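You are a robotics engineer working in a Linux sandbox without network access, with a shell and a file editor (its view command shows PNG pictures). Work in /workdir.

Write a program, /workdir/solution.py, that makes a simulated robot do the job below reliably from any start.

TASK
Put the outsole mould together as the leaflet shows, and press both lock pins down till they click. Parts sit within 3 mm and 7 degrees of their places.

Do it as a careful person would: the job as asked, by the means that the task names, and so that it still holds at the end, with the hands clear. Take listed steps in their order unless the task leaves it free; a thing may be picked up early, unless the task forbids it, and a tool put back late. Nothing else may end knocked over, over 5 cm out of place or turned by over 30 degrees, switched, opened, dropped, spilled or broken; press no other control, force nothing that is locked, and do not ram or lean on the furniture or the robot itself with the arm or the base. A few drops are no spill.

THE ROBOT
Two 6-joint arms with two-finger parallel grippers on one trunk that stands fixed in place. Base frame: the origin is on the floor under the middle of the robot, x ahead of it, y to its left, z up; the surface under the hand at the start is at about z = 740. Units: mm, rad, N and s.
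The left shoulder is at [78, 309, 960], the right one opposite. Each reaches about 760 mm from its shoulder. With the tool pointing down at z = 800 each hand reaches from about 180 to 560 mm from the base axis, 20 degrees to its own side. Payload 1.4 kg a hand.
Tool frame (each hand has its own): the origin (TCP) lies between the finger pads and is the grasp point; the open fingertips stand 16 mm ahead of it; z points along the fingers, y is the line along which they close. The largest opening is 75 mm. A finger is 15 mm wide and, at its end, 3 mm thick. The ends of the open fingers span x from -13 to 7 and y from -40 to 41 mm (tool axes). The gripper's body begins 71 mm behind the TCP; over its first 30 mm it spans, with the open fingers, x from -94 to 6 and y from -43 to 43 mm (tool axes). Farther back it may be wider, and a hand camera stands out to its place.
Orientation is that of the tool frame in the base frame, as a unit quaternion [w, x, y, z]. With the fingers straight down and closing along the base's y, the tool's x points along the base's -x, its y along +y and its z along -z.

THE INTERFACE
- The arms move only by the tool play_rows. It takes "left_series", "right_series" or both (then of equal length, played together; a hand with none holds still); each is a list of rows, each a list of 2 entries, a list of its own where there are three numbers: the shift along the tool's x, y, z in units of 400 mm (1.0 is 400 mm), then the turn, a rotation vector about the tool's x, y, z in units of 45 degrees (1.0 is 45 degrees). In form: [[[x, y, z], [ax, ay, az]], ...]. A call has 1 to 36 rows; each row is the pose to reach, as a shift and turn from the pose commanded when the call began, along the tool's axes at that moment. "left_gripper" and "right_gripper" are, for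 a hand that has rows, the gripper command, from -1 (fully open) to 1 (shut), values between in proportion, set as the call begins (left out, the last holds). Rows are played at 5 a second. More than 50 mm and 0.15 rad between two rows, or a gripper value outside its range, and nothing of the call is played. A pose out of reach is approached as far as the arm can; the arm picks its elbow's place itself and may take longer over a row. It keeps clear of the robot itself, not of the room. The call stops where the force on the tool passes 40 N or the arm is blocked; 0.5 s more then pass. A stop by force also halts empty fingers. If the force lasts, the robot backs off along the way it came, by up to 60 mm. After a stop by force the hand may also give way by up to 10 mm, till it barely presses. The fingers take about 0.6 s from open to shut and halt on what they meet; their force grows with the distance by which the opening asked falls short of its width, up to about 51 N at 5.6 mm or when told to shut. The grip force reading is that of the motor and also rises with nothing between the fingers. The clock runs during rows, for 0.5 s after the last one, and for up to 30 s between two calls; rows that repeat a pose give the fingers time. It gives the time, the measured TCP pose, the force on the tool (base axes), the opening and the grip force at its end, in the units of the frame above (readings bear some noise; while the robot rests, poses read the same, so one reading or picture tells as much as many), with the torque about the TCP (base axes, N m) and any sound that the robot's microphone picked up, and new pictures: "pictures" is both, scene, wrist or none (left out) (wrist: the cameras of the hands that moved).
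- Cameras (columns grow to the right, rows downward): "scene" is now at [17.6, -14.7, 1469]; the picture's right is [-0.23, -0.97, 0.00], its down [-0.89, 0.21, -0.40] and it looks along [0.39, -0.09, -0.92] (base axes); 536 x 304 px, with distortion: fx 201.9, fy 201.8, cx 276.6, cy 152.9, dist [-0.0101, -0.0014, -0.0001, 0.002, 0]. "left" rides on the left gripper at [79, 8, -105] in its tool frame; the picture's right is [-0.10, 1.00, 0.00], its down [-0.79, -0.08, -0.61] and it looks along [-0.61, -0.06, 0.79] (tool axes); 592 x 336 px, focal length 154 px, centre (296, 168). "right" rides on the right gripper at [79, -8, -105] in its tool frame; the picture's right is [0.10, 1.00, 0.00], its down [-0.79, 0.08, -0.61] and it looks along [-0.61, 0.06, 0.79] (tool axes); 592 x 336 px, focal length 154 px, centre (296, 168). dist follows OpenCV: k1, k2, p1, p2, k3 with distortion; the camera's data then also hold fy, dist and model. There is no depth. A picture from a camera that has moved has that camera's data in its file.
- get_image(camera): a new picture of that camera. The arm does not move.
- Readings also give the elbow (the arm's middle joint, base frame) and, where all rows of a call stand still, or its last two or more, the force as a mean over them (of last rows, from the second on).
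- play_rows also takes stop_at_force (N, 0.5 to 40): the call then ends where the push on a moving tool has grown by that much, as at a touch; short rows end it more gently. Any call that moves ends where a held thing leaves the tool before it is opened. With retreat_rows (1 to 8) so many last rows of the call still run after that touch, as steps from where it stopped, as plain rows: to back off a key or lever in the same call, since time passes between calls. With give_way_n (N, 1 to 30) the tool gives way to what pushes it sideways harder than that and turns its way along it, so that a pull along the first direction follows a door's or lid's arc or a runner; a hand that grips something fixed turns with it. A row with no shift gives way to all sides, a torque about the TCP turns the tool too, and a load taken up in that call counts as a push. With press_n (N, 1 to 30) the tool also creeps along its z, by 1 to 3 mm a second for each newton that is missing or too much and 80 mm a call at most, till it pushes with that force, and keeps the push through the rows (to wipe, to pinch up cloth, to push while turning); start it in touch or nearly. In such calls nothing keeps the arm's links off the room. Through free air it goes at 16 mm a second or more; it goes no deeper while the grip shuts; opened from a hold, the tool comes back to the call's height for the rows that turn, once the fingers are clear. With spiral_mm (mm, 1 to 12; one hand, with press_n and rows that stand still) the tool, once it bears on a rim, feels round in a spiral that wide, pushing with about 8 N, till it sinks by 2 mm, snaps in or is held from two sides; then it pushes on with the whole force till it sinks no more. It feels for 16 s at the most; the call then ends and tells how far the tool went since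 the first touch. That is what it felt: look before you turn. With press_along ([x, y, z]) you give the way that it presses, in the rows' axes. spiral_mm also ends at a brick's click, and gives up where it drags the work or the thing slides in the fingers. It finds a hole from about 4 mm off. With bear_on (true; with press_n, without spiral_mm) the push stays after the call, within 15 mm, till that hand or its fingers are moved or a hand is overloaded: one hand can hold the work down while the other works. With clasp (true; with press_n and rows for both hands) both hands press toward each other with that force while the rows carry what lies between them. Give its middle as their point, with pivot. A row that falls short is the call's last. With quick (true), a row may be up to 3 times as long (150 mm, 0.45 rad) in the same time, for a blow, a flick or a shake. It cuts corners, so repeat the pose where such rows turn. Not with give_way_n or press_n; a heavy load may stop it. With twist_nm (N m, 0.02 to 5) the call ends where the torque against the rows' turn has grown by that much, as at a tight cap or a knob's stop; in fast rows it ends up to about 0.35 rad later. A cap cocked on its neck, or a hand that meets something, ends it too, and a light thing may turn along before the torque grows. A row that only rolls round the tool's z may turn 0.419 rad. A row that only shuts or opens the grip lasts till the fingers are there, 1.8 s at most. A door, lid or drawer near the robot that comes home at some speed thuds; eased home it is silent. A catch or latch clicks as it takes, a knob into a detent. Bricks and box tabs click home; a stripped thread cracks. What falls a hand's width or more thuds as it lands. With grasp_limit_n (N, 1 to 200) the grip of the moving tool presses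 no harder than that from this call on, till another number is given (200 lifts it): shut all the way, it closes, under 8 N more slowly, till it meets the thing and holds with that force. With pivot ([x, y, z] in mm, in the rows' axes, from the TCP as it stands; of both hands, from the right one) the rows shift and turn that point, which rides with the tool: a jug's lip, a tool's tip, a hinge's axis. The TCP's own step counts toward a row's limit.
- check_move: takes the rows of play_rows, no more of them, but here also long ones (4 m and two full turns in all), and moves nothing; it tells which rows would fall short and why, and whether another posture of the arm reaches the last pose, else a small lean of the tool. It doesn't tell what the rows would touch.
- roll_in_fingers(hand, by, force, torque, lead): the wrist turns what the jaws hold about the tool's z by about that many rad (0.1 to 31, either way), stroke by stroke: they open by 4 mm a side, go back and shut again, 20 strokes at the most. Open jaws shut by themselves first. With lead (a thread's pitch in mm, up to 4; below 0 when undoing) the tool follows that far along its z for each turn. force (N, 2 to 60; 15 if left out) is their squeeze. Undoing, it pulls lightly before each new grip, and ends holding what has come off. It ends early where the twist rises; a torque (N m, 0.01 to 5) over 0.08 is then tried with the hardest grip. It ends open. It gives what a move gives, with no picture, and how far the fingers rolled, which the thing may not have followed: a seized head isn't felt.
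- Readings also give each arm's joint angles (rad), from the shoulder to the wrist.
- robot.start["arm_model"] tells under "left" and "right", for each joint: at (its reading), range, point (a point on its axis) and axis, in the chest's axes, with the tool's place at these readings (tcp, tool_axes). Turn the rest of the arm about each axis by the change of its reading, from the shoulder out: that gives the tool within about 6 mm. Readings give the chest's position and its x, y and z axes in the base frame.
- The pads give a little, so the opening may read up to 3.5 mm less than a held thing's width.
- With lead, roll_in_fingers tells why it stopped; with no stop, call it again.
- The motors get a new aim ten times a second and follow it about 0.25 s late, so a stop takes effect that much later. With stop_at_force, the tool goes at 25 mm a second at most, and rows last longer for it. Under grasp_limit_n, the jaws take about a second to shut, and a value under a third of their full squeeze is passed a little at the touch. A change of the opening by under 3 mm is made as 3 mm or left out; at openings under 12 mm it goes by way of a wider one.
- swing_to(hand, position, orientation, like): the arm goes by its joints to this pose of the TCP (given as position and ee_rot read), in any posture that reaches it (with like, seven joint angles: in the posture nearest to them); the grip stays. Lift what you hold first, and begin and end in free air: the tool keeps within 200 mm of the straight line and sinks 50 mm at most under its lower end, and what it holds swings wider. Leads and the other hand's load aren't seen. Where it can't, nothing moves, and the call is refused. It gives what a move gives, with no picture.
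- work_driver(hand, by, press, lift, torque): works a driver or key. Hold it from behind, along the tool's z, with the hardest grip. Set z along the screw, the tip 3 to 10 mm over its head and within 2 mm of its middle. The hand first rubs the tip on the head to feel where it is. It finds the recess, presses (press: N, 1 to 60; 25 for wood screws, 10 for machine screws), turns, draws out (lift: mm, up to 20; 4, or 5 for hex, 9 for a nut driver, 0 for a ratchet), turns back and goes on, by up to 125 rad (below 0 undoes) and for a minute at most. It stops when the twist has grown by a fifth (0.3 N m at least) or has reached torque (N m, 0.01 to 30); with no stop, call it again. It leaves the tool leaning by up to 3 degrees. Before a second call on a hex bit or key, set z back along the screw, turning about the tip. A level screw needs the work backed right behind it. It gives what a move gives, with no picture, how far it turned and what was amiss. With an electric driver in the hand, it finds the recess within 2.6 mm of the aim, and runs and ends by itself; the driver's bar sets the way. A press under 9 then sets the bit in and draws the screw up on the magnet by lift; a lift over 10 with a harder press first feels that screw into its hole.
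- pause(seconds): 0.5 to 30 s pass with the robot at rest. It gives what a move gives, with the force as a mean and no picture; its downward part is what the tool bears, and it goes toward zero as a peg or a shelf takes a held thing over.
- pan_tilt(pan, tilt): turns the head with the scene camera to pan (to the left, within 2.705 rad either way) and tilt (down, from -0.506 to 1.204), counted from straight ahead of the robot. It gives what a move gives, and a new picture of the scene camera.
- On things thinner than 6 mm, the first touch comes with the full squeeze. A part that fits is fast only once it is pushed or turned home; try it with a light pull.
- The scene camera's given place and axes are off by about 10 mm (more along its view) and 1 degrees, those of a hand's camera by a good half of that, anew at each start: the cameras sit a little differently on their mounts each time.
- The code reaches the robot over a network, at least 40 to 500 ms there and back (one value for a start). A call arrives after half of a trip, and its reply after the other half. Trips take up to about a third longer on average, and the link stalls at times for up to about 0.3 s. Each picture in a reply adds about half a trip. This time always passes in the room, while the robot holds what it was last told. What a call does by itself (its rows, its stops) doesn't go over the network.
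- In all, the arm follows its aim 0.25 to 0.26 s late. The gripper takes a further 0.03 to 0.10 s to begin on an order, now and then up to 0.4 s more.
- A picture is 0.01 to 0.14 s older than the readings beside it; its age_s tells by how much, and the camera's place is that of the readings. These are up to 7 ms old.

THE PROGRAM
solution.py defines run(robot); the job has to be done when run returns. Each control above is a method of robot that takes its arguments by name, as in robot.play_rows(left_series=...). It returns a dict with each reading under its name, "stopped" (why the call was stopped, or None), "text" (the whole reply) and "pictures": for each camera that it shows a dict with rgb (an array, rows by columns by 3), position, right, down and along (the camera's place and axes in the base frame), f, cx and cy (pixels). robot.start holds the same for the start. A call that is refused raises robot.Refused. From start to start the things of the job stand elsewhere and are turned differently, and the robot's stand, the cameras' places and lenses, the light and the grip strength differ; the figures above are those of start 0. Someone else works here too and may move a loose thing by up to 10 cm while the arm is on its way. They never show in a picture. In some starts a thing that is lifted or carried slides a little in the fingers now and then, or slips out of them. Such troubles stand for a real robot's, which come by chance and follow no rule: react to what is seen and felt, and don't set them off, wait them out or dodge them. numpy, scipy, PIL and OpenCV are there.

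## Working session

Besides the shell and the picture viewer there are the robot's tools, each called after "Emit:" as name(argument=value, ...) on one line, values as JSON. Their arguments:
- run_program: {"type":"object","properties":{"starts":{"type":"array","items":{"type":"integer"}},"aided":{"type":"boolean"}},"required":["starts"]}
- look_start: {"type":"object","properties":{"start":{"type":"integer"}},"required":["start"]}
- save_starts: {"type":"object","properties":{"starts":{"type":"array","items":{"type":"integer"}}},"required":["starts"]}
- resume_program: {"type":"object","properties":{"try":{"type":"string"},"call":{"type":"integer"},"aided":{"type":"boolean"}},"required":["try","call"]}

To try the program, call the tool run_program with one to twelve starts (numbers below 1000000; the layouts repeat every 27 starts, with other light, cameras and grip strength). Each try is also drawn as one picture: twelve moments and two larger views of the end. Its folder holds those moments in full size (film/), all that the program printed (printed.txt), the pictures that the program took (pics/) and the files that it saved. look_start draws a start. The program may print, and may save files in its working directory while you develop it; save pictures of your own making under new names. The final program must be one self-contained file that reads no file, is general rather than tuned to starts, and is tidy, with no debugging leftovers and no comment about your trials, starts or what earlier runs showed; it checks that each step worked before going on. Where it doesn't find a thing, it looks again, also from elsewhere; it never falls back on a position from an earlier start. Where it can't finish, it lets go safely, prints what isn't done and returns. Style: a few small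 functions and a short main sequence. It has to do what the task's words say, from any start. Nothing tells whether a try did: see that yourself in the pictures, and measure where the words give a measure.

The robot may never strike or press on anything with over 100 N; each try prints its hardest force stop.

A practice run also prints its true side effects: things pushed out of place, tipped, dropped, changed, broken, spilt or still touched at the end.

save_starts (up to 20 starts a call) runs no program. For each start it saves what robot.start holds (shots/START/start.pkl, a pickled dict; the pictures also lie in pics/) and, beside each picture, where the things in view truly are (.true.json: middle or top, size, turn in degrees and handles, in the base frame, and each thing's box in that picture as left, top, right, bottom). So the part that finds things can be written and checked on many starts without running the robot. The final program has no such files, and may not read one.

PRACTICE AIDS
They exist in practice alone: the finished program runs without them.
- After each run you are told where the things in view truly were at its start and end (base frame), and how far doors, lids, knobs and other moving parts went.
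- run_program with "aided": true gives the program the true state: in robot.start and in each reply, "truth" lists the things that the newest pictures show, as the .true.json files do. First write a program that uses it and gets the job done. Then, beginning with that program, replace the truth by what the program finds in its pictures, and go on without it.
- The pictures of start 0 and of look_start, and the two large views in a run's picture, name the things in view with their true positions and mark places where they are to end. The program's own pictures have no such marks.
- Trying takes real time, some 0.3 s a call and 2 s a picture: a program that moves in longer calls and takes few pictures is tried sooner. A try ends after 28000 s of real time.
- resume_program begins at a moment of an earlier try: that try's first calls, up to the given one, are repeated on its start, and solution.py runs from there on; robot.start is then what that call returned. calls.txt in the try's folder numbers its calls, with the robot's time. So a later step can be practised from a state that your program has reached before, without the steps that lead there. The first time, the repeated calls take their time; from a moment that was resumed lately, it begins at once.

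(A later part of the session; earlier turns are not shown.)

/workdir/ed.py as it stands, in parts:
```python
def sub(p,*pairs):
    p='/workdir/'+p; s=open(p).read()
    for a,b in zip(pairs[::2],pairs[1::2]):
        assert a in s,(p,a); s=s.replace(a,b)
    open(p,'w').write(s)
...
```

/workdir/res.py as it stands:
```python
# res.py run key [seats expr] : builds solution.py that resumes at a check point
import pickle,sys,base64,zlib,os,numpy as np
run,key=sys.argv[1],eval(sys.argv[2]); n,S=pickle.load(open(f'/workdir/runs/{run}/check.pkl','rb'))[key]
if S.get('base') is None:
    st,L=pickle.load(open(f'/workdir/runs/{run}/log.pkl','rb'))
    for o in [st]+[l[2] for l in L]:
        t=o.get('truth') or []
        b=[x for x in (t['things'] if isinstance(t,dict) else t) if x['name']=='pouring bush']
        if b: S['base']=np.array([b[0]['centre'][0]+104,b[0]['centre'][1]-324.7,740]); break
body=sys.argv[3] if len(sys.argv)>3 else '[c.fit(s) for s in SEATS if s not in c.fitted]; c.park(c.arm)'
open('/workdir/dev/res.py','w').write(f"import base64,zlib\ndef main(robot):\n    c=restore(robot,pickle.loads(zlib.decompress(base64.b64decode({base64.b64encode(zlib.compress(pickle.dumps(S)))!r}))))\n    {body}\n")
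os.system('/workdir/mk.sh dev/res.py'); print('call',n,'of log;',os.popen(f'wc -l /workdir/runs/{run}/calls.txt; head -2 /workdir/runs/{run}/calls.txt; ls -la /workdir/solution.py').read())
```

```bash
cd /workdir && cat src/70*.py src/80*.py
```

```text
# ---------------------------------------------------------------- choosing a grip

FINGER_CORNERS = np.array([(7, 0, 16), (-8, 0, 16), (-12.8, 0, 13), (-42.6, 0, -34)])
HANDLES = {'heel': (0, 1), 'lid': (1,)}
Grips = collections.namedtuple('Grips', 'tools widths costs')
Hold = collections.namedtuple('Hold', 'cost arm grip width start goal')


def closing_lines(prism):
    """Middle, heading, width and cost of the lines along which the fingers meet two opposite faces."""
    loops = [prism.outline] + [hole for hole in prism.holes if np.ptp(hole) > 30]
    starts, ends = np.vstack(loops), np.vstack([np.roll(loop, -1, 0) for loop in loops])
    moments = cv2.moments(np.float32(prism.outline))
    centre = np.array([moments['m10'], moments['m01']]) / moments['m00']
    for yaw, offset in itertools.product(np.arange(0, 180, 5) * DEG, (0, -4, 4, -10, 10, -18, 18, -26, 26)):
        ahead, across = rot_z(yaw)[:2, :2].T
        before, after = (starts - centre) @ ahead - offset, (ends - centre) @ ahead - offset
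        k = (before > 0) != (after > 0)
        points = starts[k] + (ends - starts)[k] * (before[k] / (before - after)[k])[:, None]
        slants = np.arcsin(np.abs(unit((ends - starts)[k]) @ across)) / DEG
        order = np.argsort(points @ across)
        for first, second in {(0, 1), (len(order) - 2, len(order) - 1), (0, len(order) - 1)} if k.any() else ():
            pair = order[[first, second]]
            middle, width = points[pair].mean(0), norm(np.diff(points[pair], axis=0))
            if slants[pair].max() < 16 and width < 64:
                yield middle, yaw, width, np.square(slants[pair] / 10).sum() + norm(middle - centre) / 15


@functools.lru_cache(maxsize=None)
def grips(name):
    """All the ways to hold a part, as poses of the tool in its frame."""
    found = []
    for prism in [SHAPES[name][k] for k in HANDLES.get(name, (0,))]:
        lines = [((0, 0), 0, 2 * prism.outline[0, 0], 0)] if name in ROUND else closing_lines(prism)
        overlaps = [overlap for overlap in (6.5, 8.3, 10.5, 14, 18) if overlap < prism.top - prism.bottom - 1.5][-3:]
        for (middle, yaw, width, cost), pitch in itertools.product(lines, np.arange(-45, 56, 5) * DEG):
            for turn, overlap in itertools.product((0,) if name in ROUND else (0, math.pi), overlaps):
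                axes = hand_axes(yaw + turn, pitch)
                corners = FINGER_CORNERS @ axes.T
                place = np.r_[middle - (axes @ (-1, 0, 16 - overlap / 2))[:2], prism.top - overlap - corners[:, 2].min()]
                found.append((pose(place, axes), width, cost + 15 / overlap))
        if name in ROUND:
            for pitch, pad in itertools.product(np.arange(40, 141, 5) * DEG, ((1, 0, 13), (-4, 0, 12), (-1, 0, 9.5))):
                for axes in (hand_axes(0, pitch), hand_axes(0, -pitch)):
                    place = UP * max((prism.bottom + prism.top) / 2, prism.top - 12) - axes @ pad
                    found.append((pose(place, axes), lines[0][2], 2 + pad[2] / 5))
    return Grips(*(np.array(column) for column in zip(*found)))


class Site:
    """What it costs each arm to hold a thing at one place with each grip and each turn of a round part.

    Collisions are looked for only when a way is about to be chosen.
    """

    def __init__(self, cell, thing, where, rise, slack):
        self.arms, self.grips, self.rise, self.slack = cell.arms, grips(thing.name), rise, slack
        self.stand_in, self.others = Thing(thing.name, where), cell.standing(but=thing)
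        spins = np.arange(0, 360, 15) * DEG if thing.name in ROUND else [0]
        self.poses = np.array([where @ pose(axes=rot_z(spin)) for spin in spins])
        self.tools = self.poses @ self.grips.tools[:, None]
        pitch = np.arctan2(-self.tools[..., 2, 0], -self.tools[..., 2, 2]) / DEG
        usable = (np.abs(self.tools[..., 2, 1]) < 0.15) & (np.abs(pitch - 5) < 62)
        self.costs = np.full((len(self.arms), *usable.shape), np.inf)
        self.checked = set()
        for costs, arm in zip(self.costs, self.arms):
            strain = np.maximum(arm.strain(self.tools[usable]), arm.strain(raised(self.tools[usable], rise + 10)))
            costs[usable] = strain + (pitch[usable] / 30) ** 2

    def best_pose(self, arm, grip):
        return self.poses[self.costs[arm, grip].argmin()]

    def is_free(self, arm, grip):
        spin = self.costs[arm, grip].argmin()
        if (grip, spin) not in self.checked:
            self.checked.add((grip, spin))
            self.stand_in.pose = self.poses[spin]
            tools = [raised(self.tools[grip, spin], height) for height in (0, 10, 20, 35)]
            if hand_clearance(tools, {self.grips.widths[grip] + self.slack}, self.others + [self.stand_in]) < 0:
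                self.costs[:, grip, spin] = np.inf
        return self.costs[arm, grip, spin] < np.inf


def hold_costs(start, goal):
    return start.costs.min(2) + goal.costs.min(2) + start.grips.costs


def best_hold(start, goal):
    """The best arm and grip that serve at both sites, or None."""
    while True:
        costs = hold_costs(start, goal)
        arm, grip = np.unravel_index(costs.argmin(), costs.shape)
        if costs[arm, grip] == np.inf:
            return None
        if start.is_free(arm, grip) and goal.is_free(arm, grip):
            return Hold(costs[arm, grip], start.arms[arm], start.grips.tools[grip], start.grips.widths[grip],
                        start.best_pose(arm, grip), goal.best_pose(arm, grip))


def best_stopover(start, stopovers, goal):
    """The cost of going by the best of these sites, and the hold for the first leg."""
    def bound(site):
        return hold_costs(start, site).min() + hold_costs(site, goal).min()

    best = (np.inf, None)
    for site in sorted(stopovers, key=bound):
        if bound(site) < best[0] - 0.5:
            second = best_hold(site, goal)
            first = second and best_hold(start, site)
            if first and first.cost + second.cost < best[0]:
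                best = (first.cost + second.cost, first)
    return best


def free_spots(cell, thing, rest):
    """Poses in which the thing could be put down on the table, resting thus and with room round it."""
    for x, y, turn in itertools.product(range(-280, 281, 70), (-220, -165, -110, -40), np.arange(0, 360, 30) * DEG):
        where = pose((x, y, 0), rot_z(turn)) @ rest
        corners = moved(where, thing.corners)
        if turn and thing.name in ROUND and rest[2, 2] > 0.5 or corners[:, 1].min() < -255:
            continue
        if clearance(corners * (1, 1, 0) + 20 * UP, np.array(19), cell.standing(thing)) > 0:
            yield where


# ---------------------------------------------------------------- picking and fitting

# A seat is a place on another part. The part meets it entry mm higher up. half is half the width of
# what goes in, or below zero that of a hole which goes over a peg. Along x, apart points away from a
# neighbour, and snug to the end of the pocket against which the part is to lie.
Seat = collections.namedtuple('Seat', 'name on place entry half apart snug', defaults=(0, 0))
SEATS = [
    Seat('stamp', 'base', (STAMP_X, 0, 15.5), 7.5, 5.6),
    Seat('arch', 'base', (np.mean(PLATE_X['arch']), 0, POCKET_FLOOR), 13.5, -6.8),
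    Seat('heel', 'base', (np.mean(PLATE_X['heel']), 0, POCKET_FLOOR), 5, 22, -1, -1),
    Seat('ball', 'base', (np.mean(PLATE_X['ball']), 0, POCKET_FLOOR), 5, 28, 1),
    Seat('toe', 'base', (np.mean(PLATE_X['toe']), 0, POCKET_FLOOR), 5, 28, 1, 1),
    Seat('filler', 'heel', (0, 0, 16), 8, -3.2, 0, -1),
    Seat('guide pin', 'base', (GUIDE_X, 0, 8), 20, 4.9),
    Seat('guide pin', 'base', (-GUIDE_X, 0, 8), 20, 4.9),
    Seat('frame', 'base', (0, 0, BASE_TOP), 35, -5.6),
    Seat('lid', 'base', (0, 0, 50), 13, -5.6),
    Seat('vent', 'lid', (VENT_X[1], 0, 1), 7, 3.1),
    Seat('vent', 'lid', (VENT_X[0], 0, 1), 7, 3.1),
    Seat('bush', 'lid', (BUSH_X, 0, 1), 7, 4.8),
    Seat('lock pin', 'lid', (LOCK_X, 0, -37), 45, 3.4),
    Seat('lock pin', 'lid', (-LOCK_X, 0, -37), 45, 3.4)]
ALONG_X, ALONG_Y = np.eye(3)[:2]
AT_GRIP = np.array([0.5, 0.4, 0.3, 0.7 * DEG, 0.7 * DEG, 2 * DEG])
IN_HAND = np.array([0.1, 0.1, 0.1, 0.3 * DEG, 0.1 * DEG, 0.2 * DEG])
AT_RELEASE = np.array([1.5, 1.5, 2, 2.5 * DEG, 2.5 * DEG, 1.5 * DEG])
IN_SEAT = np.array([0.6, 0.6, 0.2, 0.003, 0.003, 0.006])
PUSH = 3.5


def entering(seat, goal, way, lean, shift):
    """The pose of a part that leans towards a way with its low edge at the seat's mouth, shifted from there."""
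    pivot = goal[:3, 3] + seat.half * way + seat.entry * UP
    return pose(pivot + shift, rotation(np.cross(UP, way) * lean)) @ pose(-pivot) @ raised(goal, seat.entry)


class Fitter(Cell):
    """Picks parts up and fits them."""

    def __init__(self, robot):
        super().__init__(robot)
        self.fitted = {}

    def place_of(self, seat):
        return self.named(seat.on)[0].pose @ pose(seat.place)

    def home_in(self, arm, target, tolerance, looks=3):
        """Moves and looks until the tool stands this near to the pose that target gives."""
        def miss():
            return norm(twist_between(arm.tool(), target())[:3] * (1, 1, 0.4))

        for _ in range(looks):
            for _ in range(4):
                arm.glide(target())
                if miss() < tolerance or miss() > 9:
                    break
            self.look(arm)
            if miss() < tolerance + 0.5:
                break
        if miss() > 6:
            raise Trouble(f'something is in the way of the {arm.name} hand')

    def pick(self, thing, hold):
        arm, thing.pose = hold.arm, hold.start

        def tool(height):
            return raised(thing.pose @ hold.grip, height)

        self.travel(arm, tool(35), hold.width + 12)
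        if self.look(arm).shares[thing] < 0.4:
            self.suspects.add(thing)
            raise Trouble(f'the {thing.name} is not where it was')
        self.home_in(arm, lambda: tool(18), 1.5)
        self.home_in(arm, lambda: tool(0), 1.2, 2)
        arm.grip(0)
        if abs(arm.width + 1 - hold.width) > 4 or arm.width < EMPTY:
            arm.grip(max(arm.width, hold.width) + 10)
            self.doubt(thing, AT_RELEASE)
            raise Trouble(f'the {thing.name} is not between the fingers')
        self.hand_over(thing, arm)
        off = thing.pose @ hold.grip
        thing.pose = pose((0, -off[1, 3], 0)) @ thing.pose
        self.doubt(thing, AT_GRIP)
        self.look(arm)
        arm.glide(raised(arm.tool(), 30))
        self.check_load(arm)

    def check_load(self, arm):
        """Sees whether the held part has slid down or swung between the pads."""
        view, thing = self.picture(arm), arm.load
        slide = np.r_[0.4 * arm.tool()[2, :3], 0, 0, 0]
        swing = carried_twist(pose((0, 0, 10)), thing.pose) @ (0, 0, 0, 0, 0.5 * DEG, 0)
        slip = np.c_[slide, swing, np.diag(IN_HAND)]
        self.doubt(thing, slip)
        share = self.look(arm, view).shares[thing]
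        for scale in (4, 12) * (0 <= share < 0.75):
            before = self.covariance.copy()
            self.doubt(thing, scale * slip)
            if self.observe(view, [thing], least=max(0.6, share + 0.2))[1]:
                break
            self.covariance = before

    def ways_in(self, arm, seat, goal):
        """The directions in which the held part may be drawn into its seat, each with its lean; the best first.

        Where the seat is round they lie along the camera's view, in which places are least well known.
        """
        grip, found = inverse(arm.load.pose), []
        line = unit(np.cross((goal @ grip)[:3, 1], UP)) if seat.name in (*ROUND, 'arch') else ALONG_Y

        def cost(way, lean):
            tools = np.array([entering(seat, goal, way, lean, way * along - 2 * UP) @ grip for along in (-8, 3)])
            return arm.strain(tools).max() - 5 * min(hand_clearance(tools, {arm.width}, self.standing()), 0)

        full = math.copysign(min(12 * DEG, 1.75 / abs(seat.half)), seat.half)
        for way in (line, -line):
            found.append(min(((cost(way, full * share) + 12 * (1 - share), way, full * share) for share in (1, 0.7, 0.4)),
                             key=lambda option: option[0]))
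        found.sort(key=lambda option: option[0])
        return [option[1:] for option in found if option[0] <= found[0][0] + 8]

    def feel_in(self, arm, seat, goal, way, lean, aside):
        """Leans the held part, draws its low edge over the seat until it catches, and rights it."""
        back, apart = -min(abs(seat.half) + 3.5, 8), seat.apart * ALONG_X

        def tool(along, up, leaning=1, gap=0):
            shift = way * along + np.cross(UP, way) * aside + UP * up + apart * gap
            return entering(seat, goal, way, lean * leaning, shift) @ inverse(arm.load.pose)

        if norm(twist_between(arm.tool(), tool(back, 12))[:2]) > 25:
            self.travel(arm, tool(back, 28, gap=4))
            self.check_load(arm)
        arm.glide(tool(back, 13, gap=4))
        arm.settle_aim()
        self.check_load(arm)
        self.home_in(arm, lambda: tool(back, 3, gap=4), 1, 2)
        down, drag = -PUSH * UP - 1.5 * apart, 0.6 * PUSH * way
        arm.urge([(tool(back, 2), -apart, 2 + 2 * abs(seat.apart)), (tool(back, -1), down, 3), (tool(3, -2), down + drag, 12)])
        arm.urge([(arm.tool(), down + drag, 1), (tool(0, -3, 0), down + 0.5 * drag, 5), (tool(0, -5, 0), -PUSH * UP, 3)])

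    def sink(self, arm, seat, goal):
        """Pushes the held part down into its seat, rocking it where it sticks; tells whether it went in."""
        thing, deep = arm.load, max(seat.entry - 10, seat.entry / 2)

        def offset():
            return thing.where()[:3, 3] - goal[:3, 3]

        def tool(shift, turn=0):
            return pose(shift) @ goal @ pose(axes=rot_z(turn)) @ inverse(thing.pose)

        for _ in range(8):
            height = offset()[2]
            if norm(offset()[:2]) > 6 or height < 0.5:
                break
            arm.urge([(arm.tool(), -PUSH * UP, 1), (tool(UP * max(height - 12, -2)), -PUSH * UP, 6)])
            if offset()[2] > max(height - 3, 1):
                height = offset()[2]
                arm.urge([(tool(1.5 * way + UP * (height - 1), way[0] * DEG), 2.5 * (way - UP), 4)
                          for way in (ALONG_Y, -ALONG_Y, ALONG_X, -ALONG_X)] + [(tool(UP * (height - 3)), -PUSH * UP, 4)])
                if offset()[2] > height - 3:
                    break
        arm.settle_aim()
        self.doubt(thing, IN_HAND)
        self.look(arm)
        return norm(offset()[:2]) < 6 and offset()[2] < deep

    def insert(self, arm, seat, goal):
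        for (way, lean), aside in zip(itertools.cycle(self.ways_in(arm, seat, goal)), (0, 0, 1.5, -1.5, -1.5, 1.5)):
            goal = pose(self.place_of(seat)[:3, 3], goal[:3, :3])
            self.feel_in(arm, seat, goal, way, lean, aside * (not seat.apart))
            if self.sink(arm, seat, goal):
                if seat.snug:
                    arm.urge([(arm.tool(), 0 * UP, 1), (pose(3 * seat.snug * ALONG_X) @ arm.tool(), seat.snug * ALONG_X, 4)])
                    arm.settle_aim()
                return
            arm.glide(raised(arm.tool(), goal[2, 3] + seat.entry + 8 - arm.load.where()[2, 3]))
        raise Trouble(f'the {seat.name} does not go in')

    def put_down(self, arm, where):
        def tool(height):
            return raised(where, height) @ inverse(arm.load.pose)

        self.travel(arm, tool(20))
        arm.settle_aim()
        self.check_load(arm)
        arm.urge([(tool(0), np.zeros(3), 5), (tool(-1.5), -1.5 * UP, 3)])
        arm.settle_aim()

    def release(self, arm):
        thing = arm.load
        self.hand_over(thing, None)
        arm.grip(min(arm.width + 8, OPEN))
        self.doubt(thing, AT_RELEASE)
        arm.glide(raised(arm.tool(), 30))
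        arm.settle_aim()
        if 0 <= self.look(arm).shares[thing] < 0.3:
            self.fallen.add(thing.name)
            self.suspects.add(thing)

    def recover(self):
        """Gets the working hand empty and clear after a step that failed."""
        arm, thing = self.arm, self.arm.load
        arm.read(arm.robot.pause(seconds=1))
        if thing and arm.width < EMPTY:
            self.hand_over(thing, None)
            self.fallen.add(thing.name)
            self.forget(thing)
        arm.settle_aim()
        arm.glide(raised(arm.tool(), max(110 - arm.tool()[2, 3], 10)))
        if arm.load:
            rest = pose(axes=thing.where()[:3, :3])
            rest = pose(axes=rot_z(heading(rest))) if rest[2, 2] > 0.8 else rest
            spots = list(free_spots(self, thing, raised(rest, -moved(rest, thing.corners)[:, 2].min())))
            if not spots:
                raise Trouble(f'there is no room to put the {thing.name} down')
            self.put_down(arm, min(spots, key=lambda where: arm.strain(where @ inverse(thing.pose))))
            self.release(arm)

    def plan(self, thing, seat):
        """The next hold for a part on its way to a seat, and the seat where that leg ends (None: the table)."""
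        def site(seat):
            return Site(self, thing, self.place_of(seat), seat.entry, 6)

        start, goal = Site(self, thing, thing.pose, 20, 12), site(seat)
        hold = best_hold(start, goal)
        options = [(hold.cost, hold, seat)] if hold else []
        if not hold or hold.cost > 12:
            for twin in SEATS:
                if twin.name == seat.name and twin is not seat and twin not in self.fitted and seat.name != 'lock pin':
                    options.append((*best_stopover(start, [site(twin)], goal), twin))
            if all(option[0] == np.inf for option in options) or seat.name not in RACK_SEATS:
                rest = rests(thing.name)[-1 if thing.name in RACK_SEATS else 0]
                spots = [Site(self, thing, where, 10, 12) for where in free_spots(self, thing, rest)]
                options.append((*best_stopover(start, spots, goal), None))
        cost, hold, end = min(options, key=lambda option: option[0])
        if cost == np.inf:
            raise Trouble(f'no hand can take the {thing.name}')
        return hold, end

    def is_seated(self, thing, seat):
        """Looks from above, too, to tell whether a part lies in its seat."""
        share = self.look_at(moved(thing.pose, UP * thing.prisms[0].top), 130 + thing.extent[0] / 2).shares[thing]
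        twist = twist_between(self.place_of(seat), thing.pose)
        turned = thing.name not in ROUND and abs(twist[5]) > 4 * DEG
        high = 14 if thing.name == 'lock pin' else 2.2
        return share > 0.2 and norm(twist[:2]) < 3.2 and twist[2] < high and thing.pose[2, 2] > math.cos(5 * DEG) and not turned

    def press(self, pin):
        """Presses a lock pin down with the shut fingertips, harder and harder until it clicks."""
        def tool(axes, height):
            return pose(moved(pin.pose, UP * (pin.prisms[0].top + height)) - axes @ FINGERTIP, axes)

        options = [(arm, hand_axes(math.atan2(*(pin.pose[:3, 3] - arm.root()[:3, 3])[1::-1]), pitch * DEG), pitch)
                   for arm in self.arms for pitch in range(10, 50, 5)]
        arm, axes, _ = min(options, key=lambda option: option[0].strain(tool(option[1], 20)) + option[2] / 5)
        self.travel(arm, tool(axes, 25), 0)
        arm.settle_aim()
        self.look(arm)
        self.home_in(arm, lambda: tool(axes, 5), 1)
        for force in range(4, 37, 4):
            reply = arm.urge([(tool(axes, 0), -(force - 4) * UP, 1), (tool(axes, 0), -force * UP, 4)])
            if 'click' in reply['text']:
                break
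        arm.urge([(tool(axes, 0), -force * UP, 1), (tool(axes, 0), 0 * UP, force // 3), (tool(axes, 25), 0 * UP, 4)])
        arm.settle_aim()
        self.doubt(pin, np.array([0.3, 0.3, 4, 0, 0, 0]))
        self.look(arm)

    def loose(self, names):
        return [thing for thing in self.things if thing.name in names and thing not in self.fitted.values()]

    def locate(self, seat):
        """Finds the part for a seat afresh, as it may have been moved or mistaken for a like one."""
        def nearest():
            return min(self.loose([seat.name]), key=lambda thing: norm(thing.pose[:2, 3] - self.place_of(seat)[:2, 3]))

        doubtful = self.suspects | ({nearest()} if self.loose([seat.name]) else set())
        for thing in self.loose([seat.name for seat in SEATS]):
            on_table = moved(thing.pose, thing.corners)[:, 2].min() < 5
            if thing in doubtful and on_table or thing in self.suspects and thing.name in self.fallen:
                self.forget(thing)
        self.survey(self.missing)
        for _ in range(3):
            self.survey([seat.name])
            if self.loose([seat.name]):
                return nearest()
            for thing in self.loose(LOOSE['green'] if seat.name in LOOSE['green'] else []):
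                self.forget(thing)
        raise Trouble(f'the {seat.name} is not to be found')

    def bring(self, seat):
        """Takes the part for a seat there, or one leg of the way."""
        thing = self.locate(seat)
        hold, end = self.plan(thing, seat)
        self.pick(thing, hold)
        if end:
            self.insert(hold.arm, end, hold.goal)
        else:
            self.put_down(hold.arm, hold.goal)
        self.release(hold.arm)
        if end is seat and self.is_seated(thing, seat):
            self.fitted[seat] = thing
            if seat.name == 'lock pin':
                self.press(thing)
            else:
                thing.pose = self.place_of(seat)
                self.doubt(thing, IN_SEAT, afresh=True)

    def fit(self, seat):
        for _ in range(6):
            try:
                self.bring(seat)
            except Trouble:
                self.recover()
            if seat in self.fitted:
                return
        raise Trouble(f'the {seat.name} is not in its place')
```

```bash
cd /workdir && cat dev/hook.py dev/full.py lg.sh tr.py cr.py; cut -c1-200 dev/res.py; cat dry.py
```

```text
# ======== development harness
import builtins, pickle, sys, time, traceback
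np.set_printoptions(precision=2, suppress=True, linewidth=200)
_out = open('out.txt', 'w')
LOG = []
import re
def dbg(*a): builtins.print(f'[{len(LOG)}]', re.sub(r'(?<=[\[ ]) +','',' '.join(map(str,a))), file=_out, flush=True)
class Tap:
    def __init__(s, robot): s._r = robot; s.start = robot.start; s.Refused = robot.Refused; s.last = robot.start
    def __getattr__(s, name):
        f = getattr(s._r, name)
        def call(**kw):
            try: o = f(**kw)
            except s.Refused as e:
                LOG.append((name, kw, {'refused': str(e)})); dbg('REFUSED', name, e); raise
            LOG.append((name, kw, o)); s.last = o
            if o.get('stopped'): dbg('STOPPED', o['stopped'][:150])
            for line in o['text'].split('\n'):
                if re.search('sound|hear|thud|click|micro',line): dbg('SOUND',line[:150])
            return o
        return call
NAMES={'heel tread plate':'heel','arch tread plate':'arch','ball tread plate':'ball','toe tread plate':'toe','size stamp':'stamp','heel filler':'filler','mould frame':'frame','mould lid':'lid','guide pin':'guide pin','air vent':'vent','pouring bush':'bush','lock pin':'lock pin'}
TAP=[]
def all_truth():
    for o in [TAP[0].start]+[l[2] for l in LOG]:
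        t=o.get('truth') or []
        yield from (t['things'] if isinstance(t,dict) else t)
BASE=[]
def base_centre():
    if BASE: return BASE[0]
    for t in all_truth():
        if t['name']=='pouring bush': return np.array([t['centre'][0]+104,t['centre'][1]-324.7,740])
def truth_of(thing):
    B=base_centre(); m=moved(thing.where(),thing.middle)
    if B is None: return ''
    t=TAP[0].last.get('truth') or []
    c=[(rot_z(90*DEG)@(t['centre']-B),t) for t in (t['things'] if isinstance(t,dict) else t) if NAMES.get(t['name'])==thing.name]
    if not c: return ''
    p,t=min(c,key=lambda x:norm(x[0]-m)); return f"true err {np.round(m-p,1)} yaw {t['yaw']+90:.0f} tilt {t['tilt']}"
def show(thing):
    w=thing.where(); return f"{thing.name} {np.round(w[:3,3],1)} yaw {heading(w)/DEG:.1f} up {np.round(w[:2,2]/DEG,1)} {truth_of(thing)}"
def drawview(world,view,things,scale=2,gain=1.2):
    im=cv2.resize(np.clip(view.rgb[...,::-1]*gain,0,255).astype(np.uint8),None,fx=scale,fy=scale,interpolation=cv2.INTER_CUBIC)
    for t in things:
        rows,tones=world.visible_edges(view,t)
        if t.name=='leaflet':
            for x,y in view.pixels(moved(t.pose,t.corners[len(t.corners)//2:])): cv2.circle(im,(int(x*scale),int(y*scale)),1,(255,0,0),-1)
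        if not len(rows): continue
        px=view.pixels(rows[:,0]); r,n,o,c,s=world.measure(view,t,world.covariance,0)
        for (x,y),oo,cc in zip(px,o,c):
            cv2.circle(im,(int(((x+.5)*scale-.5)*16),int(((y+.5)*scale-.5)*16)),12,(0,255,0) if cc>.3 and abs(oo)<1 else (0,0,255),-1,cv2.LINE_AA,4)
    return im
def wrap(cls,name):
    def deco(f):
        old=getattr(cls,name); setattr(cls,name,lambda s,*a,**k:f(old,s,*a,**k))
    return deco
@wrap(Cell,'look')
def _(old,s,arm,*a,**k):
    E={k:x.copy() for k,x in arm.errors.items()}; v=old(s,arm,*a,**k); E,arm.errors=arm.errors,E; T=arm.tool(); arm.errors=E; e=twist_between(T,arm.tool())
    dbg('look',arm.name[0],np.round(arm.tool()[:3,3]),'inn',np.round(e[:3],1),' '.join(f'{t.name[:3]}{g*100:.0f}' for t,g in v.shares.items() if g>=0),f'q3 {arm.angles[2]:.1f} |',rel(arm) if arm.load else '')
    cv2.imwrite(f'o{len(LOG):04d}.jpg',drawview(s,v,s.things)); return v
@wrap(Cell,'recognise')
def _(old,s,view,names,spot,radius,*x):
    o2=s.observe; R=[]
    def obs(v,th,*a,**k): g=o2(v,th,*a,**k); R.append(f'{th[0].name}@{heading(th[0].pose)/DEG:.0f}:{g[0][0]:.2f}'); return g
    s.observe=obs
    try: n,w=old(s,view,names,spot,radius,*x)
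    finally: del s.observe
    dbg('  recognise',np.round(spot),' '.join(sorted(R,key=lambda r:-float(r.split(':')[1]))[:3]),'->',n and show(Thing(n,w))); return n,w
SNAP={}
@wrap(Cell,'picture')
def _(old,s,arm):
    v=old(s,arm)
    SNAP[len(LOG)]=dict(arm=arm.name,cov=np.float32(s.covariance),things=[(t.name,t.pose.copy(),t.holder and t.holder.name) for t in s.things],
        arms={a.name:dict(errors={k:e.copy() for k,e in a.errors.items()},angles=a.angles,direction=a.direction,width=a.width,table_hue=a.table_hue,table_light=getattr(a,'table_light',None)) for a in s.arms})
    return v
_init=Trouble.__init__
def _tinit(s,*a): _init(s,*a); dbg('TROUBLE',*a)
Trouble.__init__=_tinit
def rel(arm):
    t=arm.load
    return f"{t.name} {np.round(t.where()[:3,3],1)} up {np.round(t.where()[:2,2]/DEG,1)} yaw {heading(t.where())/DEG:.1f} {truth_of(t).split(' yaw')[0][5:]}" if t else f"T {np.round(arm.tool()[:3,3],1)}"
def force(arm): return np.round(rot_z(90*DEG)@TAP[0].last[arm.name+'_wrist_force'],1)
@wrap(Arm,'glide')
def _(old,s,tool,*a,**k):
    r=old(s,tool,*a,**k); e=twist_between(tool,s.tool()); dbg('  glide err',np.round(e[:3],1),np.round(e[3:]/DEG,1),'F',force(s),rel(s)); return r
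@wrap(Arm,'grip')
def _(old,s,w,**k):
    T=s.tool(); r=old(s,w,**k); dbg('  grip',round(w,1),'moved',np.round(s.tool()[:3,3]-T[:3,3],1),'w',s.width,rel(s),'leads',np.int32(s.leads.ravel()*1000)); return r
CHUNK=[0]
@wrap(Arm,'urge')
def _(old,s,steps,*a,**k):
    if CHUNK[0]:
        def play(aims,**kk):
            del s.play
            for i in range(0,len(aims),CHUNK[0]):
                r=s.play(aims[i:i+CHUNK[0]],**kk); dbg('     .',i+CHUNK[0],'F',force(s),rel(s))
            return r
        s.play=play
    r=old(s,steps,*a,**k); e=twist_between(steps[-1][0],s.tool()); dbg('  urge  lag',np.round(e[:3],1),np.round(e[3:]/DEG,1),'F',force(s),rel(s)); return r
KIN=[]
@wrap(Arm,'read')
def _(old,s,r):
    old(s,r); KIN.append((len(LOG),s.name,getattr(s,'aim',s.angles).copy(),s.angles.copy(),np.r_[r[s.name+'_wrist_force'],r[s.name+'_torque']],r.get(s.name+'_mean force'),r['t']))
def pitch_of(T): return round(math.atan2(-T[2,0],-T[2,2])/DEG)
def desc(h): return '-' if not h else f'{h.arm.name[0]} c{h.cost:.1f} w{h.width:.0f} p{pitch_of(h.start@h.grip)}/{pitch_of(h.goal@h.grip)} y{heading(-h.start@h.grip)/DEG:.0f}/{heading(-h.goal@h.grip)/DEG:.0f}'
def state(s):
    return dict(cov=s.covariance.copy(),things=[(t.name,t.pose.copy(),t.holder and t.holder.name) for t in s.things],arm=s.arm.name,missing=list(s.missing),fallen=set(s.fallen),base=base_centre(),
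      fitted=[(SEATS.index(k),s.things.index(t)) for k,t in s.fitted.items()],
      arms={a.name:{k:v for k,v in pickle.loads(pickle.dumps({k:v for k,v in a.__dict__.items() if k not in('robot','load')})).items()} for a in s.arms})
def restore(robot,S):
    c=Fitter(robot); A={a.name:a for a in c.arms}
    for t in list(c.things): c.remove(t)
    for name,where,h in S['things']:
        t=c.add(name,where.copy(),np.zeros(6)); t.holder=A.get(h)
        if h: A[h].load=t
    c.base=c.things[0]; c.covariance=S['cov']; c.arm=A[S['arm']]; c.missing=S['missing']; c.fallen=S.get('fallen',set()); BASE.extend([S['base']] if S.get('base') is not None else []); c.fitted={SEATS[i]:c.things[j] for i,j in S['fitted']}
    for h,d in S['arms'].items(): A[h].__dict__.update(d)
    return c
CHECK={}
@wrap(Fitter,'fit')
def _(old,s,seat):
    CHECK[SEATS.index(seat)]=(len(LOG),state(s)); dbg('=====',SEATS.index(seat),seat.name,'t',TAP[0].last['t']); old(s,seat); dbg('===== done',show(s.fitted[seat]))
@wrap(Fitter,'plan')
def _(old,s,thing,seat):
    t0=time.time(); h,end=old(s,thing,seat); dbg('== plan',show(thing),'|',desc(h),'->',end and end.name,np.round(h.goal[:3,3]),f'{time.time()-t0:.1f}s'); return h,end
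@wrap(Fitter,'feel_in')
def _(old,s,arm,seat,goal,way,lean,aside):
    dbg('== feel',seat.name,np.round(way[:2],1),round(lean/DEG),aside,'goal',np.round(goal[:3,3],1)); old(s,arm,seat,goal,way,lean,aside)
@wrap(Fitter,'sink')
def _(old,s,*a):
    r=old(s,*a); dbg('== sunk',r,np.round(a[0].load.where()[:3,3]-a[2][:3,3],1),truth_of(a[0].load)); return r
@wrap(Fitter,'check_load')
def _(old,s,arm):
    p=arm.load.pose.copy(); old(s,arm); e=twist_between(p,arm.load.pose)
    if norm(e[:3])>1.5 or norm(e[3:])>2*DEG: dbg('== slid',np.round(e[:3],1),np.round(e[3:]/DEG,1),rel(arm))
@wrap(Fitter,'recover')
def _(old,s):
    dbg('== recover',s.arm.width); old(s)
@wrap(Fitter,'press')
def _(old,s,pin):
    CHECK['press',len(s.fitted)]=(len(LOG),state(s)); dbg('== press',show(pin)); r=old(s,pin); dbg('== pressed',show(pin)); return r
@wrap(Fitter,'is_seated')
def _(old,s,thing,seat):
    r=old(s,thing,seat); dbg('== seated',r,show(thing)); return r
def run(robot):
    tap = Tap(robot)
    TAP.append(tap)
    try: main(tap)
    except Exception:
        dbg(traceback.format_exc()[-700:]); builtins.print(traceback.format_exc()[-150:])
    finally: pickle.dump((dict(robot.start), LOG), open('log.pkl', 'wb')); pickle.dump(SNAP,open('snap.pkl','wb')); pickle.dump(KIN,open('kin.pkl','wb')); pickle.dump(CHECK,open('check.pkl','wb'))
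def main(robot):
    c=Fitter(robot); c.park(c.arms[1]); views=c.find_mould(c.arms[0]); c.find_leaflet(views); c.find_mould(c.arms[1]); c.survey(c.missing)
    for seat in SEATS: c.fit(seat)
    c.park(c.arm)
#!/bin/bash
# lg.sh run from to [pattern to drop]
awk -v a=$2 -v b=$3 -F'[][]' '$2>=a && $2<=b' /workdir/runs/$1/out.txt | grep -vE "${4:-glide err}" | sed -E 's/ leads \[.*//; s/ (lid|rac|fra|ven|bus|gui|loc)[0-9]+\b/&/g' | cut -c1-${W:-190}
# tr.py run name from to
import pickle,sys
st,L=pickle.load(open(f'/workdir/runs/{sys.argv[1]}/log.pkl','rb')); last=None
for n in range(int(sys.argv[3]),min(int(sys.argv[4]),len(L))+1):
    name,kw,o=L[n-1]; t=o.get('truth') or []; h=kw.get('hand') or ('left' if 'left_series' in kw else 'right')
    s=[([int(v) for v in x['centre']],int(x['yaw']),x['tilt']) for x in (t['things'] if isinstance(t,dict) else t) if sys.argv[2] in x['name']]
    if s!=last: print(n,name[:5],o.get('t'),h[0],o.get(h+'_width'),o.get(h+'_grasp_force'),o.get(h+'_position'),s)
    last=s
# cr.py run name half scale n... : crops round a thing after the look
from sn import *
run,name,half,scale=sys.argv[1],sys.argv[2],int(sys.argv[3]),int(sys.argv[4]); ims=[]; S=files(run)[1]
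for n in map(int,sys.argv[5:]):
    n=min(S,key=lambda k:abs(k-n)); c,a,v=load(run,n); c.look(a,v); t=min(c.named(name),key=lambda t:norm(moved(t.where(),t.middle)-a.tool()[:3,3]))
    v.rgb=(v.rgb/255)**.75*255/1.3
    im=crop(c,v,moved(t.where(),t.middle),[x for x in c.things if x.prisms[0].tone],half=half,scale=scale); cv2.putText(im,f'{n} {v.shares[t]:.2f}',(3,14),0,.5,(0,255,255)); ims.append(im)
k=max(1,min(len(ims),1600//ims[0].shape[1])); ims+=[ims[0]*0]*(-len(ims)%k)
cv2.imwrite('v/a.png',np.vstack([np.hstack(ims[i:i+k]) for i in range(0,len(ims),k)]))
import base64,zlib
def main(robot):
    c=restore(robot,pickle.loads(zlib.decompress(base64.b64decode(b'eJzsfHc4l+/7t5HMJNkhWVlJdnhft52QFULZe28hIWRlEypZCWWkSML7uhEyQiQrm+y9STyf5/k99FfH8XyO4/n+9z3/8I+X23Wd13lfr3PegSceR+P8j9xP4orCN3f2Soqi
    toe_trials(c); [c.fit(s) for s in SEATS if s not in c.fitted]; c.park(c.arm)
from core import *
import json,types
NAMES={'heel tread plate':'heel','arch tread plate':'arch','ball tread plate':'ball','toe tread plate':'toe','size stamp':'stamp','heel filler':'filler','mould frame':'frame','mould lid':'lid','guide pin':'guide pin','air vent':'vent','pouring bush':'bush','lock pin':'lock pin'}
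class Fake:
    Refused=KeyError
    def __init__(s,st): s.start=st
def play(s,aims,width=None,**k):
    s.aim=np.array(aims[-1]); s.angles=np.array(getattr(s,'_goal',s.aim)); s.__dict__.pop('_goal',None)
    if width is not None: s.width=width or W[0]
    return {'text':'click','stopped':None}
def follow(s,path,width=None):
    c=C[0]; tools=[s.root()@chain(a+s.bias(s.angles))[0] for a in path]
    h=hand_clearance(tools,{s.width},c.standing())
    if h<-1.5: NOTES.append(f'hit{h:.0f}')
    Q[0]=min(Q[0],min(a[2] for a in path)); s._goal=path[-1]; play(s,path,width)
def urge(s,steps):
    s._goal=s.nearest(steps[-1][0]); Q[0]=min(Q[0],s._goal[2]); return play(s,[s._goal])
Arm.play,Arm.follow,Arm.urge=play,follow,urge; Arm.settle_aim=lambda s:None
Cell.picture=lambda s,arm:None
Cell.look=lambda s,arm,view=None:types.SimpleNamespace(shares=collections.defaultdict(lambda:1))
World.doubt=lambda s,key,*a,**k:s.slots.setdefault(key,0)
def hand_over(s,thing,arm):
    tool,where=(arm or thing.holder).tool(),thing.where(); (arm or thing.holder).load=thing if arm else None
    thing.holder,thing.pose=arm,inverse(tool)@where if arm else where
World.hand_over=hand_over
W=[0];C=[None];NOTES=[];Q=[0]
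def pitch(T): return round(math.atan2(-T[2,0],-T[2,2])/DEG)
_plan=Fitter.plan
def plan(s,thing,seat):
    t0=time.time(); h,end=_plan(s,thing,seat); W[0]=h.width-1
    NOTES.append(f"{h.arm.name[0]}{pitch(h.start@h.grip)}/{pitch(h.goal@h.grip)}c{h.cost:.0f}"+('' if end is seat else '>'+('twin' if end else str(np.int32(h.goal[:2,3]))))+(f'({time.time()-t0:.0f}s)' if time.time()-t0>5 else '')); return h,end
Fitter.plan=plan
_put=Fitter.put_down
def put(s,arm,where): _put(s,arm,where); arm.load.pose=inverse(arm.tool())@where
Fitter.put_down=put
_sink=Fitter.sink
def sink(s,arm,seat,goal): r=_sink(s,arm,seat,goal); arm.angles=arm.aim=arm.nearest(goal@inverse(arm.load.pose)); return r
Fitter.sink=sink
_ways=Fitter.ways_in
def ways(s,*a): r=_ways(s,*a); NOTES.append('L'+'/'.join(f'{abs(l)/DEG:.0f}' for w,l in r)) if len(r)<2 or abs(r[0][1])<min(12*DEG,1.75/abs(a[1].half))-.01 else 0; return r
Fitter.ways_in=ways
Fitter.locate=lambda s,seat:min(s.loose([seat.name]),key=lambda t:norm(t.pose[:2,3]-s.place_of(seat)[:2,3]))
_seated=Fitter.is_seated
Fitter.is_seated=lambda s,t,seat:_seated(s,t,seat) or True
def build(n):
    st=pickle.load(open(f'shots/{n}/start.pkl','rb')); T={}
    for f in glob.glob(f'shots/{n}/pics/*.true.json'):
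        for x in json.load(open(f))['things']: T[x['name'],tuple(x.get('centre',()))]=x
    T=list(T.values()); bush=[x for x in T if x['name']=='pouring bush']; 
    b=bush[0]['centre'] if bush else (lambda v:(v[0]+74,v[1]))(min(x['centre'] for x in T if x['name']=='air vent'))
    B=np.array([b[0]+104,b[1]-324.7,740]); c=Fitter(Fake(st)); C[0]=c; R=rot_z(90*DEG)
    for a in c.arms: a.errors['stand'][:2]=(R@-B)[:2]-(0,-520)
    rack=pose((-324.7,-49,0),R); c.add('rack',rack,0)
    for name,xs in RACK_SEATS.items():
        for x in xs: c.add(name,rack@pose((x,0,RACK_TOP-(20 if name=='guide pin' else 7))),0)
    for x in T:
        if x['name']=='mould leaflet': p=R@(x['centre']-B); c.add('leaflet',pose((p[0],p[1]-40,0),rot_z((x.get('yaw',-90)+90)*DEG*0)@rot_x(75*DEG)),0)
        name=NAMES.get(x['name'])
        if name and name not in RACK_SEATS:
            p=R@(x['centre']-B); yaw=(x['yaw']+90)*DEG
            w=pose(axes=rot_z(yaw+(PINYAW if name=='lock pin' else 0)))@rests(name)[0]; t=Thing(name,w); m=moved(w,t.middle); c.add(name,pose((p[0]-m[0],p[1]-m[1],0))@w,0)
    if not c.named('leaflet'): c.add('leaflet',pose((0,200,0),rot_x(75*DEG)),0)
    return c,B
PINYAW=90*DEG
if __name__=='__main__':
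  for n in sys.argv[2:]:
    c,B=build(n); line=[]; only=sys.argv[1]
    for seat in SEATS:
        NOTES.clear(); Q[0]=0
        if not c.loose([seat.name]):
            c.fitted[seat]=c.add(seat.name,c.place_of(seat),0); continue
        try:
            if only!='all' and seat.name not in only: raise Trouble('')
            for k in range(4):
                c.bring(seat)
                if seat in c.fitted: break
            else: raise Trouble('loop')
        except Trouble as e:
            if str(e): NOTES.append(f'**{e}**')
            t=c.arm.load or c.locate(seat); t.holder=c.arm.load=None; t.pose=c.place_of(seat); c.fitted[seat]=t; c.arm.angles=c.arm.aim=c.arm.rest
        if NOTES: line.append(f"{seat.name[:3]} {' '.join(NOTES)}"+(f' q{Q[0]:.1f}' if Q[0]<-.75 else ''))
    print(n,np.int32(B[:2]),' | '.join(line),flush=True)
```

Emit:
resume_program(try="024_start1", call=176, aided=true)

```text
start 1: the program ran to its end; ended at 625 s after 108 calls; force stops 0; side effects: md toe is still touched; picture: runs/025_start1/film.png
truly, at the start (base frame, mm): heel tread plate middle [483.0, -522.0, 752.0], turned -163.0 degrees; arch tread plate middle [670.0, -346.0, 747.0], turned 153.0 degrees; ball tread plate middle [452.0, -317.0, 747.0], turned -70.0 degrees; toe tread plate middle [579.0, -387.0, 747.0], turned -141.0 degrees; heel filler middle [497.0, -438.0, 745.0], turned -67.0 degrees; mould frame middle [438.0, -57.0, 751.0], turned -97.0 degrees; mould lid middle [502.0, 147.0, 755.0], turned 0.0 degrees; guide pin middle [617.0, 235.0, 782.0], turned -90.0 degrees; air vent middle [403.0, 235.0, 776.0], turned -90.0 degrees; guide pin middle [577.0, 235.0, 782.0], turned -90.0 degrees; air vent middle [369.0, 235.0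, 776.0], turned -90.0 degrees; pouring bush middle [443.0, 235.0, 779.0], turned -90.0 degrees; lock pin middle [342.0, 310.0, 750.0], turned 171.0 degrees; lock pin middle [418.0, 282.0, 750.0], turned -134.0 degrees
truly, at the end (base frame, mm): heel tread plate middle [548.0, -37.0, 775.0], turned -92.0 degrees; arch tread plate middle [548.0, -79.0, 770.0], turned -90.0 degrees; ball tread plate middle [546.0, -114.0, 770.0], turned -90.0 degrees; toe tread plate middle [580.0, -392.0, 774.0], turned -143.0 degrees; heel filler middle [497.0, -438.0, 745.0], turned -67.0 degrees; mould frame middle [438.0, -57.0, 751.0], turned -97.0 degrees; mould lid middle [502.0, 147.0, 755.0], turned 0.0 degrees; guide pin middle [617.0, 235.0, 782.0], turned -90.0 degrees; air vent middle [403.0, 235.0, 776.0], turned -90.0 degrees; guide pin middle [577.0, 235.0, 782.0], turned -90.0 degrees; air vent middle [369.0, 235.0, 776.0], turned -90.0 degrees; pouring bush middle [443.0, 235.0, 779.0], turned -90.0 degrees; lock pin middle [342.0, 310.0, 750.0], turned 171.0 degrees; lock pin middle [418.0, 282.0, 750.0], turned -134.0 degrees; yellow sandal middle [427.0, 495.0, 760.0], turned -5.0 degrees; shoe box right lid wing middle [381.0, 673.0, 741.0], turned to 0.0 degrees (shut 90.0, open 0.0)
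truly, parts that move: shoe box right lid wing turns from 90 (shut) to 0 (open) degrees: 0 at the start, 0 to 0 on the way, 0 at the end; shoe box lid flap turns from 90 (shut) to 0 (open) degrees: 0 at the start, 0 to 0 on the way, 0 at the end
e in (4, 12) * (0 <= share < 0.75):
                 ~~~~~~~~^~~~~~~~~~~~~~~~~~~~~
TypeError: can't multiply sequence by non-int of type 'numpy.bool'
```

```bash
cd /workdir && ls runs/025_start1 | head -5; grep -E "== |TROUBLE|SOUND|Error|File" runs/025_start1/out.txt | cut -c1-260
```

```text
calls.txt
check.pkl
film
film.png
kin.pkl
[2] == plan toe [300.7 34.8 -0. ] yaw -48.5 up [0. 0.] true err [2.7 2.3 -0. ] yaw -51 tilt 0 | r c10.5 w57 p30/30 y126/175 -> toe [59. -0. 23.] 1.2s
[8] == trial 0 200 tips x,z [-8.1 8.9 -21. 16.4] w 56.8 56.8 57.9 [0. -1. 0.] [0. -1. 0.] (-141.0, 0) (-142.0, 0)
[12] == plan toe [300.8 33.8 -0. ] yaw -52.1 up [0. 0.] true err [1.8 1.3 -0. ] yaw -52 tilt 0 | r c10.3 w57 p30/30 y123/175 -> toe [59. -0. 23.] 1.1s
[19] == trial 3 200 tips x,z [-3.7 4.1 -16.6 11.6] w 56.4 56.4 57.7 [0. 0. 0.] [0. 0. 0.] (-142.0, 0) (-142.0, 0)
[23] == plan toe [301.5 35.8 -0. ] yaw -46.0 up [0. 0.] true err [2.6 3.2 -0. ] yaw -52 tilt 0 | r c10.7 w57 p30/30 y129/175 -> toe [59. -0. 23.] 1.2s
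[29] == trial -3 200 tips x,z [-10.3 6.8 -23.3 14.3] w 56.8 56.8 57.5 [0. 0. 0.] [0. 0. 0.] (-142.0, 0) (-142.0, 0)
[33] == plan toe [301.4 35. -0. ] yaw -49.1 up [0. 0.] true err [2.4 2.5 -0. ] yaw -52 tilt 0 | r c10.5 w57 p30/30 y126/175 -> toe [59. -0. 23.] 1.2s
[39] == trial 6 200 tips x,z [-2.9 8.5 -15.8 16.1] w 56.4 56.4 57.7 [0. -1. 0.] [0. -1. 0.] (-142.0, 0) (-142.0, 0)
[43] == plan toe [301.3 33.8 -0. ] yaw -52.2 up [0. 0.] true err [1.3 1.3 -0. ] yaw -52 tilt 0 | r c10.3 w57 p30/30 y123/175 -> toe [59. -0. 23.] 1.1s
[49] == trial -6 200 tips x,z [-12.9 8.5 -25.8 16. ] w 56.4 56.4 58.0 [0. 1. 0.] [1. 1. 0.] (-142.0, 0) (-142.0, 0)
[53] == plan toe [301.3 35.5 -0. ] yaw -48.7 up [0. 0.] true err [1.3 2. -0. ] yaw -52 tilt 0 | r c10.5 w57 p30/30 y126/175 -> toe [59. -0. 23.] 1.2s
[59] == trial 3 20 tips x,z [-4.4 7.1 -17.3 14.6] w 57.1 57.1 17.1 [0. 0. 0.] [0. 0. 0.] (-142.0, 0) (-142.0, 0)
[63] == plan toe [301.2 33.7 -0. ] yaw -51.6 up [0. 0.] true err [1.2 0.3 -0. ] yaw -52 tilt 0 | r c10.3 w57 p30/30 y123/175 -> toe [59. -0. 23.] 1.1s
[69] == trial 6 20 tips x,z [-1.9 8.7 -14.8 16.3] w 56.6 56.6 16.4 [0. 0. 0.] [0. 0. 0.] (-142.0, 0) (-142.0, 0)
[73] == plan toe [301.6 35.9 -0. ] yaw -49.4 up [0. 0.] true err [1.7 2.4 -0. ] yaw -52 tilt 0 | r c10.5 w57 p30/30 y126/175 -> toe [59. -0. 23.] 1.1s
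[80] == trial 9 20 tips x,z [1.6 7.6 -11.4 15.1] w 55.9 55.9 17.5 [0. -1. 0.] [0. -1. 0.] (-142.0, 0) (-143.0, 0)
[84] == plan toe [302.9 34.8 0. ] yaw -55.8 up [-0. 0.] true err [1.8 1.4 0. ] yaw -53 tilt 0 | r c10.2 w57 p30/30 y119/175 -> toe [59. -0. 23.] 1.0s
[90] == trial -6 20 tips x,z [-13.6 7.5 -26.6 15. ] w 57.0 57.0 17.0 [0. 0. 0.] [0. 0. 0.] (-143.0, 0) (-142.0, 0)
[92] ===== 4 toe t 596.9
[94] == plan toe [303.1 35.1 -0. ] yaw -51.7 up [0. 0.] true err [2.1 1.6 -0. ] yaw -52 tilt 0 | r c10.4 w57 p30/30 y123/175 -> toe [59. -0. 23.] 1.1s
 File "solution.py", line 1376, in pick
 File "solution.py", line 1664, in <lambda>
 File "solution.py", line 1744, in _
 File "solution.py", line 1386, in check_load
TypeError: can't multiply sequence by non-int of type 'numpy.bool'
```

```bash
cd /workdir && cat ed.py && python3 - <<'E'
from ed import *
sub('src/80_skills.py',"for scale in (4, 12) * (0 <= share < 0.75):","for scale in (4, 12) if 0 <= share < 0.75 else ():")
E
grep -n "\* (" src/*.py | grep -E "\) \* \(|\] \* \(" | cut -c1-170; python3 res.py 024_start1 4
```

```text
def sub(p,*pairs):
    p='/workdir/'+p; s=open(p).read()
    for a,b in zip(pairs[::2],pairs[1::2]):
        assert a in s,(p,a); s=s.replace(a,b)
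    open(p,'w').write(s)
def between(p,a,b,new):
    p='/workdir/'+p; s=open(p).read(); i=s.index(a); j=s.index(b,i) if b else len(s); open(p,'w').write(s[:i]+new+s[j:])
src/20_shapes.py:12:    return np.array([[-1, -1], [1, -1], [1, 1], [-1, 1]]) * (length / 2, width / 2) + (x, y)
src/20_shapes.py:104:    return curve(steps) + grown * unit(curve(steps, 1))[:, ::-1] * (1, -1)
src/20_shapes.py:114:            if (a[0] - limit) * (b[0] - limit) < 0:
src/20_shapes.py:115:                kept.append(a + (b - a) * (limit - a[0]) / (b[0] - a[0]))
src/20_shapes.py:173:    return [pose()] * (name not in ('lock pin',)) + [lying] * (name in ROUND and name != 'filler')
src/30_vision.py:12:    return (np.asarray(points, float) + (0, width / 2, 0)) * (1, side, 1)
src/30_vision.py:119:        clear = ramp(here / level, 0.02, 0.16 if tone in ('', 'pale', 'paper', 'dark') else 0.07) * (here >= before) * (here > after)
src/30_vision.py:149:        return (eye + (points - eye) * (height - eye[2]) / np.minimum(points[:, 2:] - eye[2], -5))[:, :2]
src/40_filter.py:169:                    rows += [(a + (b - a) * (k + 0.5) / count, unit(b - a), outward) for k in range(count)]
src/60_cell.py:94:                eye = point - axes @ (-0.29, 0, 0.956) * (distance + farther)
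src/60_cell.py:100:        others = [thing for thing in self.standing() if clearance(point[None] * (1, 1, 0) + 15 * UP, np.zeros(1), [thing]) > 0]
src/70_plan.py:21:        points = starts[k] + (ends - starts)[k] * (before[k] / (before - after)[k])[:, None]
src/80_skills.py:52:            return norm(twist_between(arm.tool(), target())[:3] * (1, 1, 0.4))
call 176 of log; 558 /workdir/runs/024_start1/calls.txt
1 3.6 s play_rows
2 8.2 s play_rows
-rw-r--r-- 1 agent agent 362941 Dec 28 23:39 /workdir/solution.py
```

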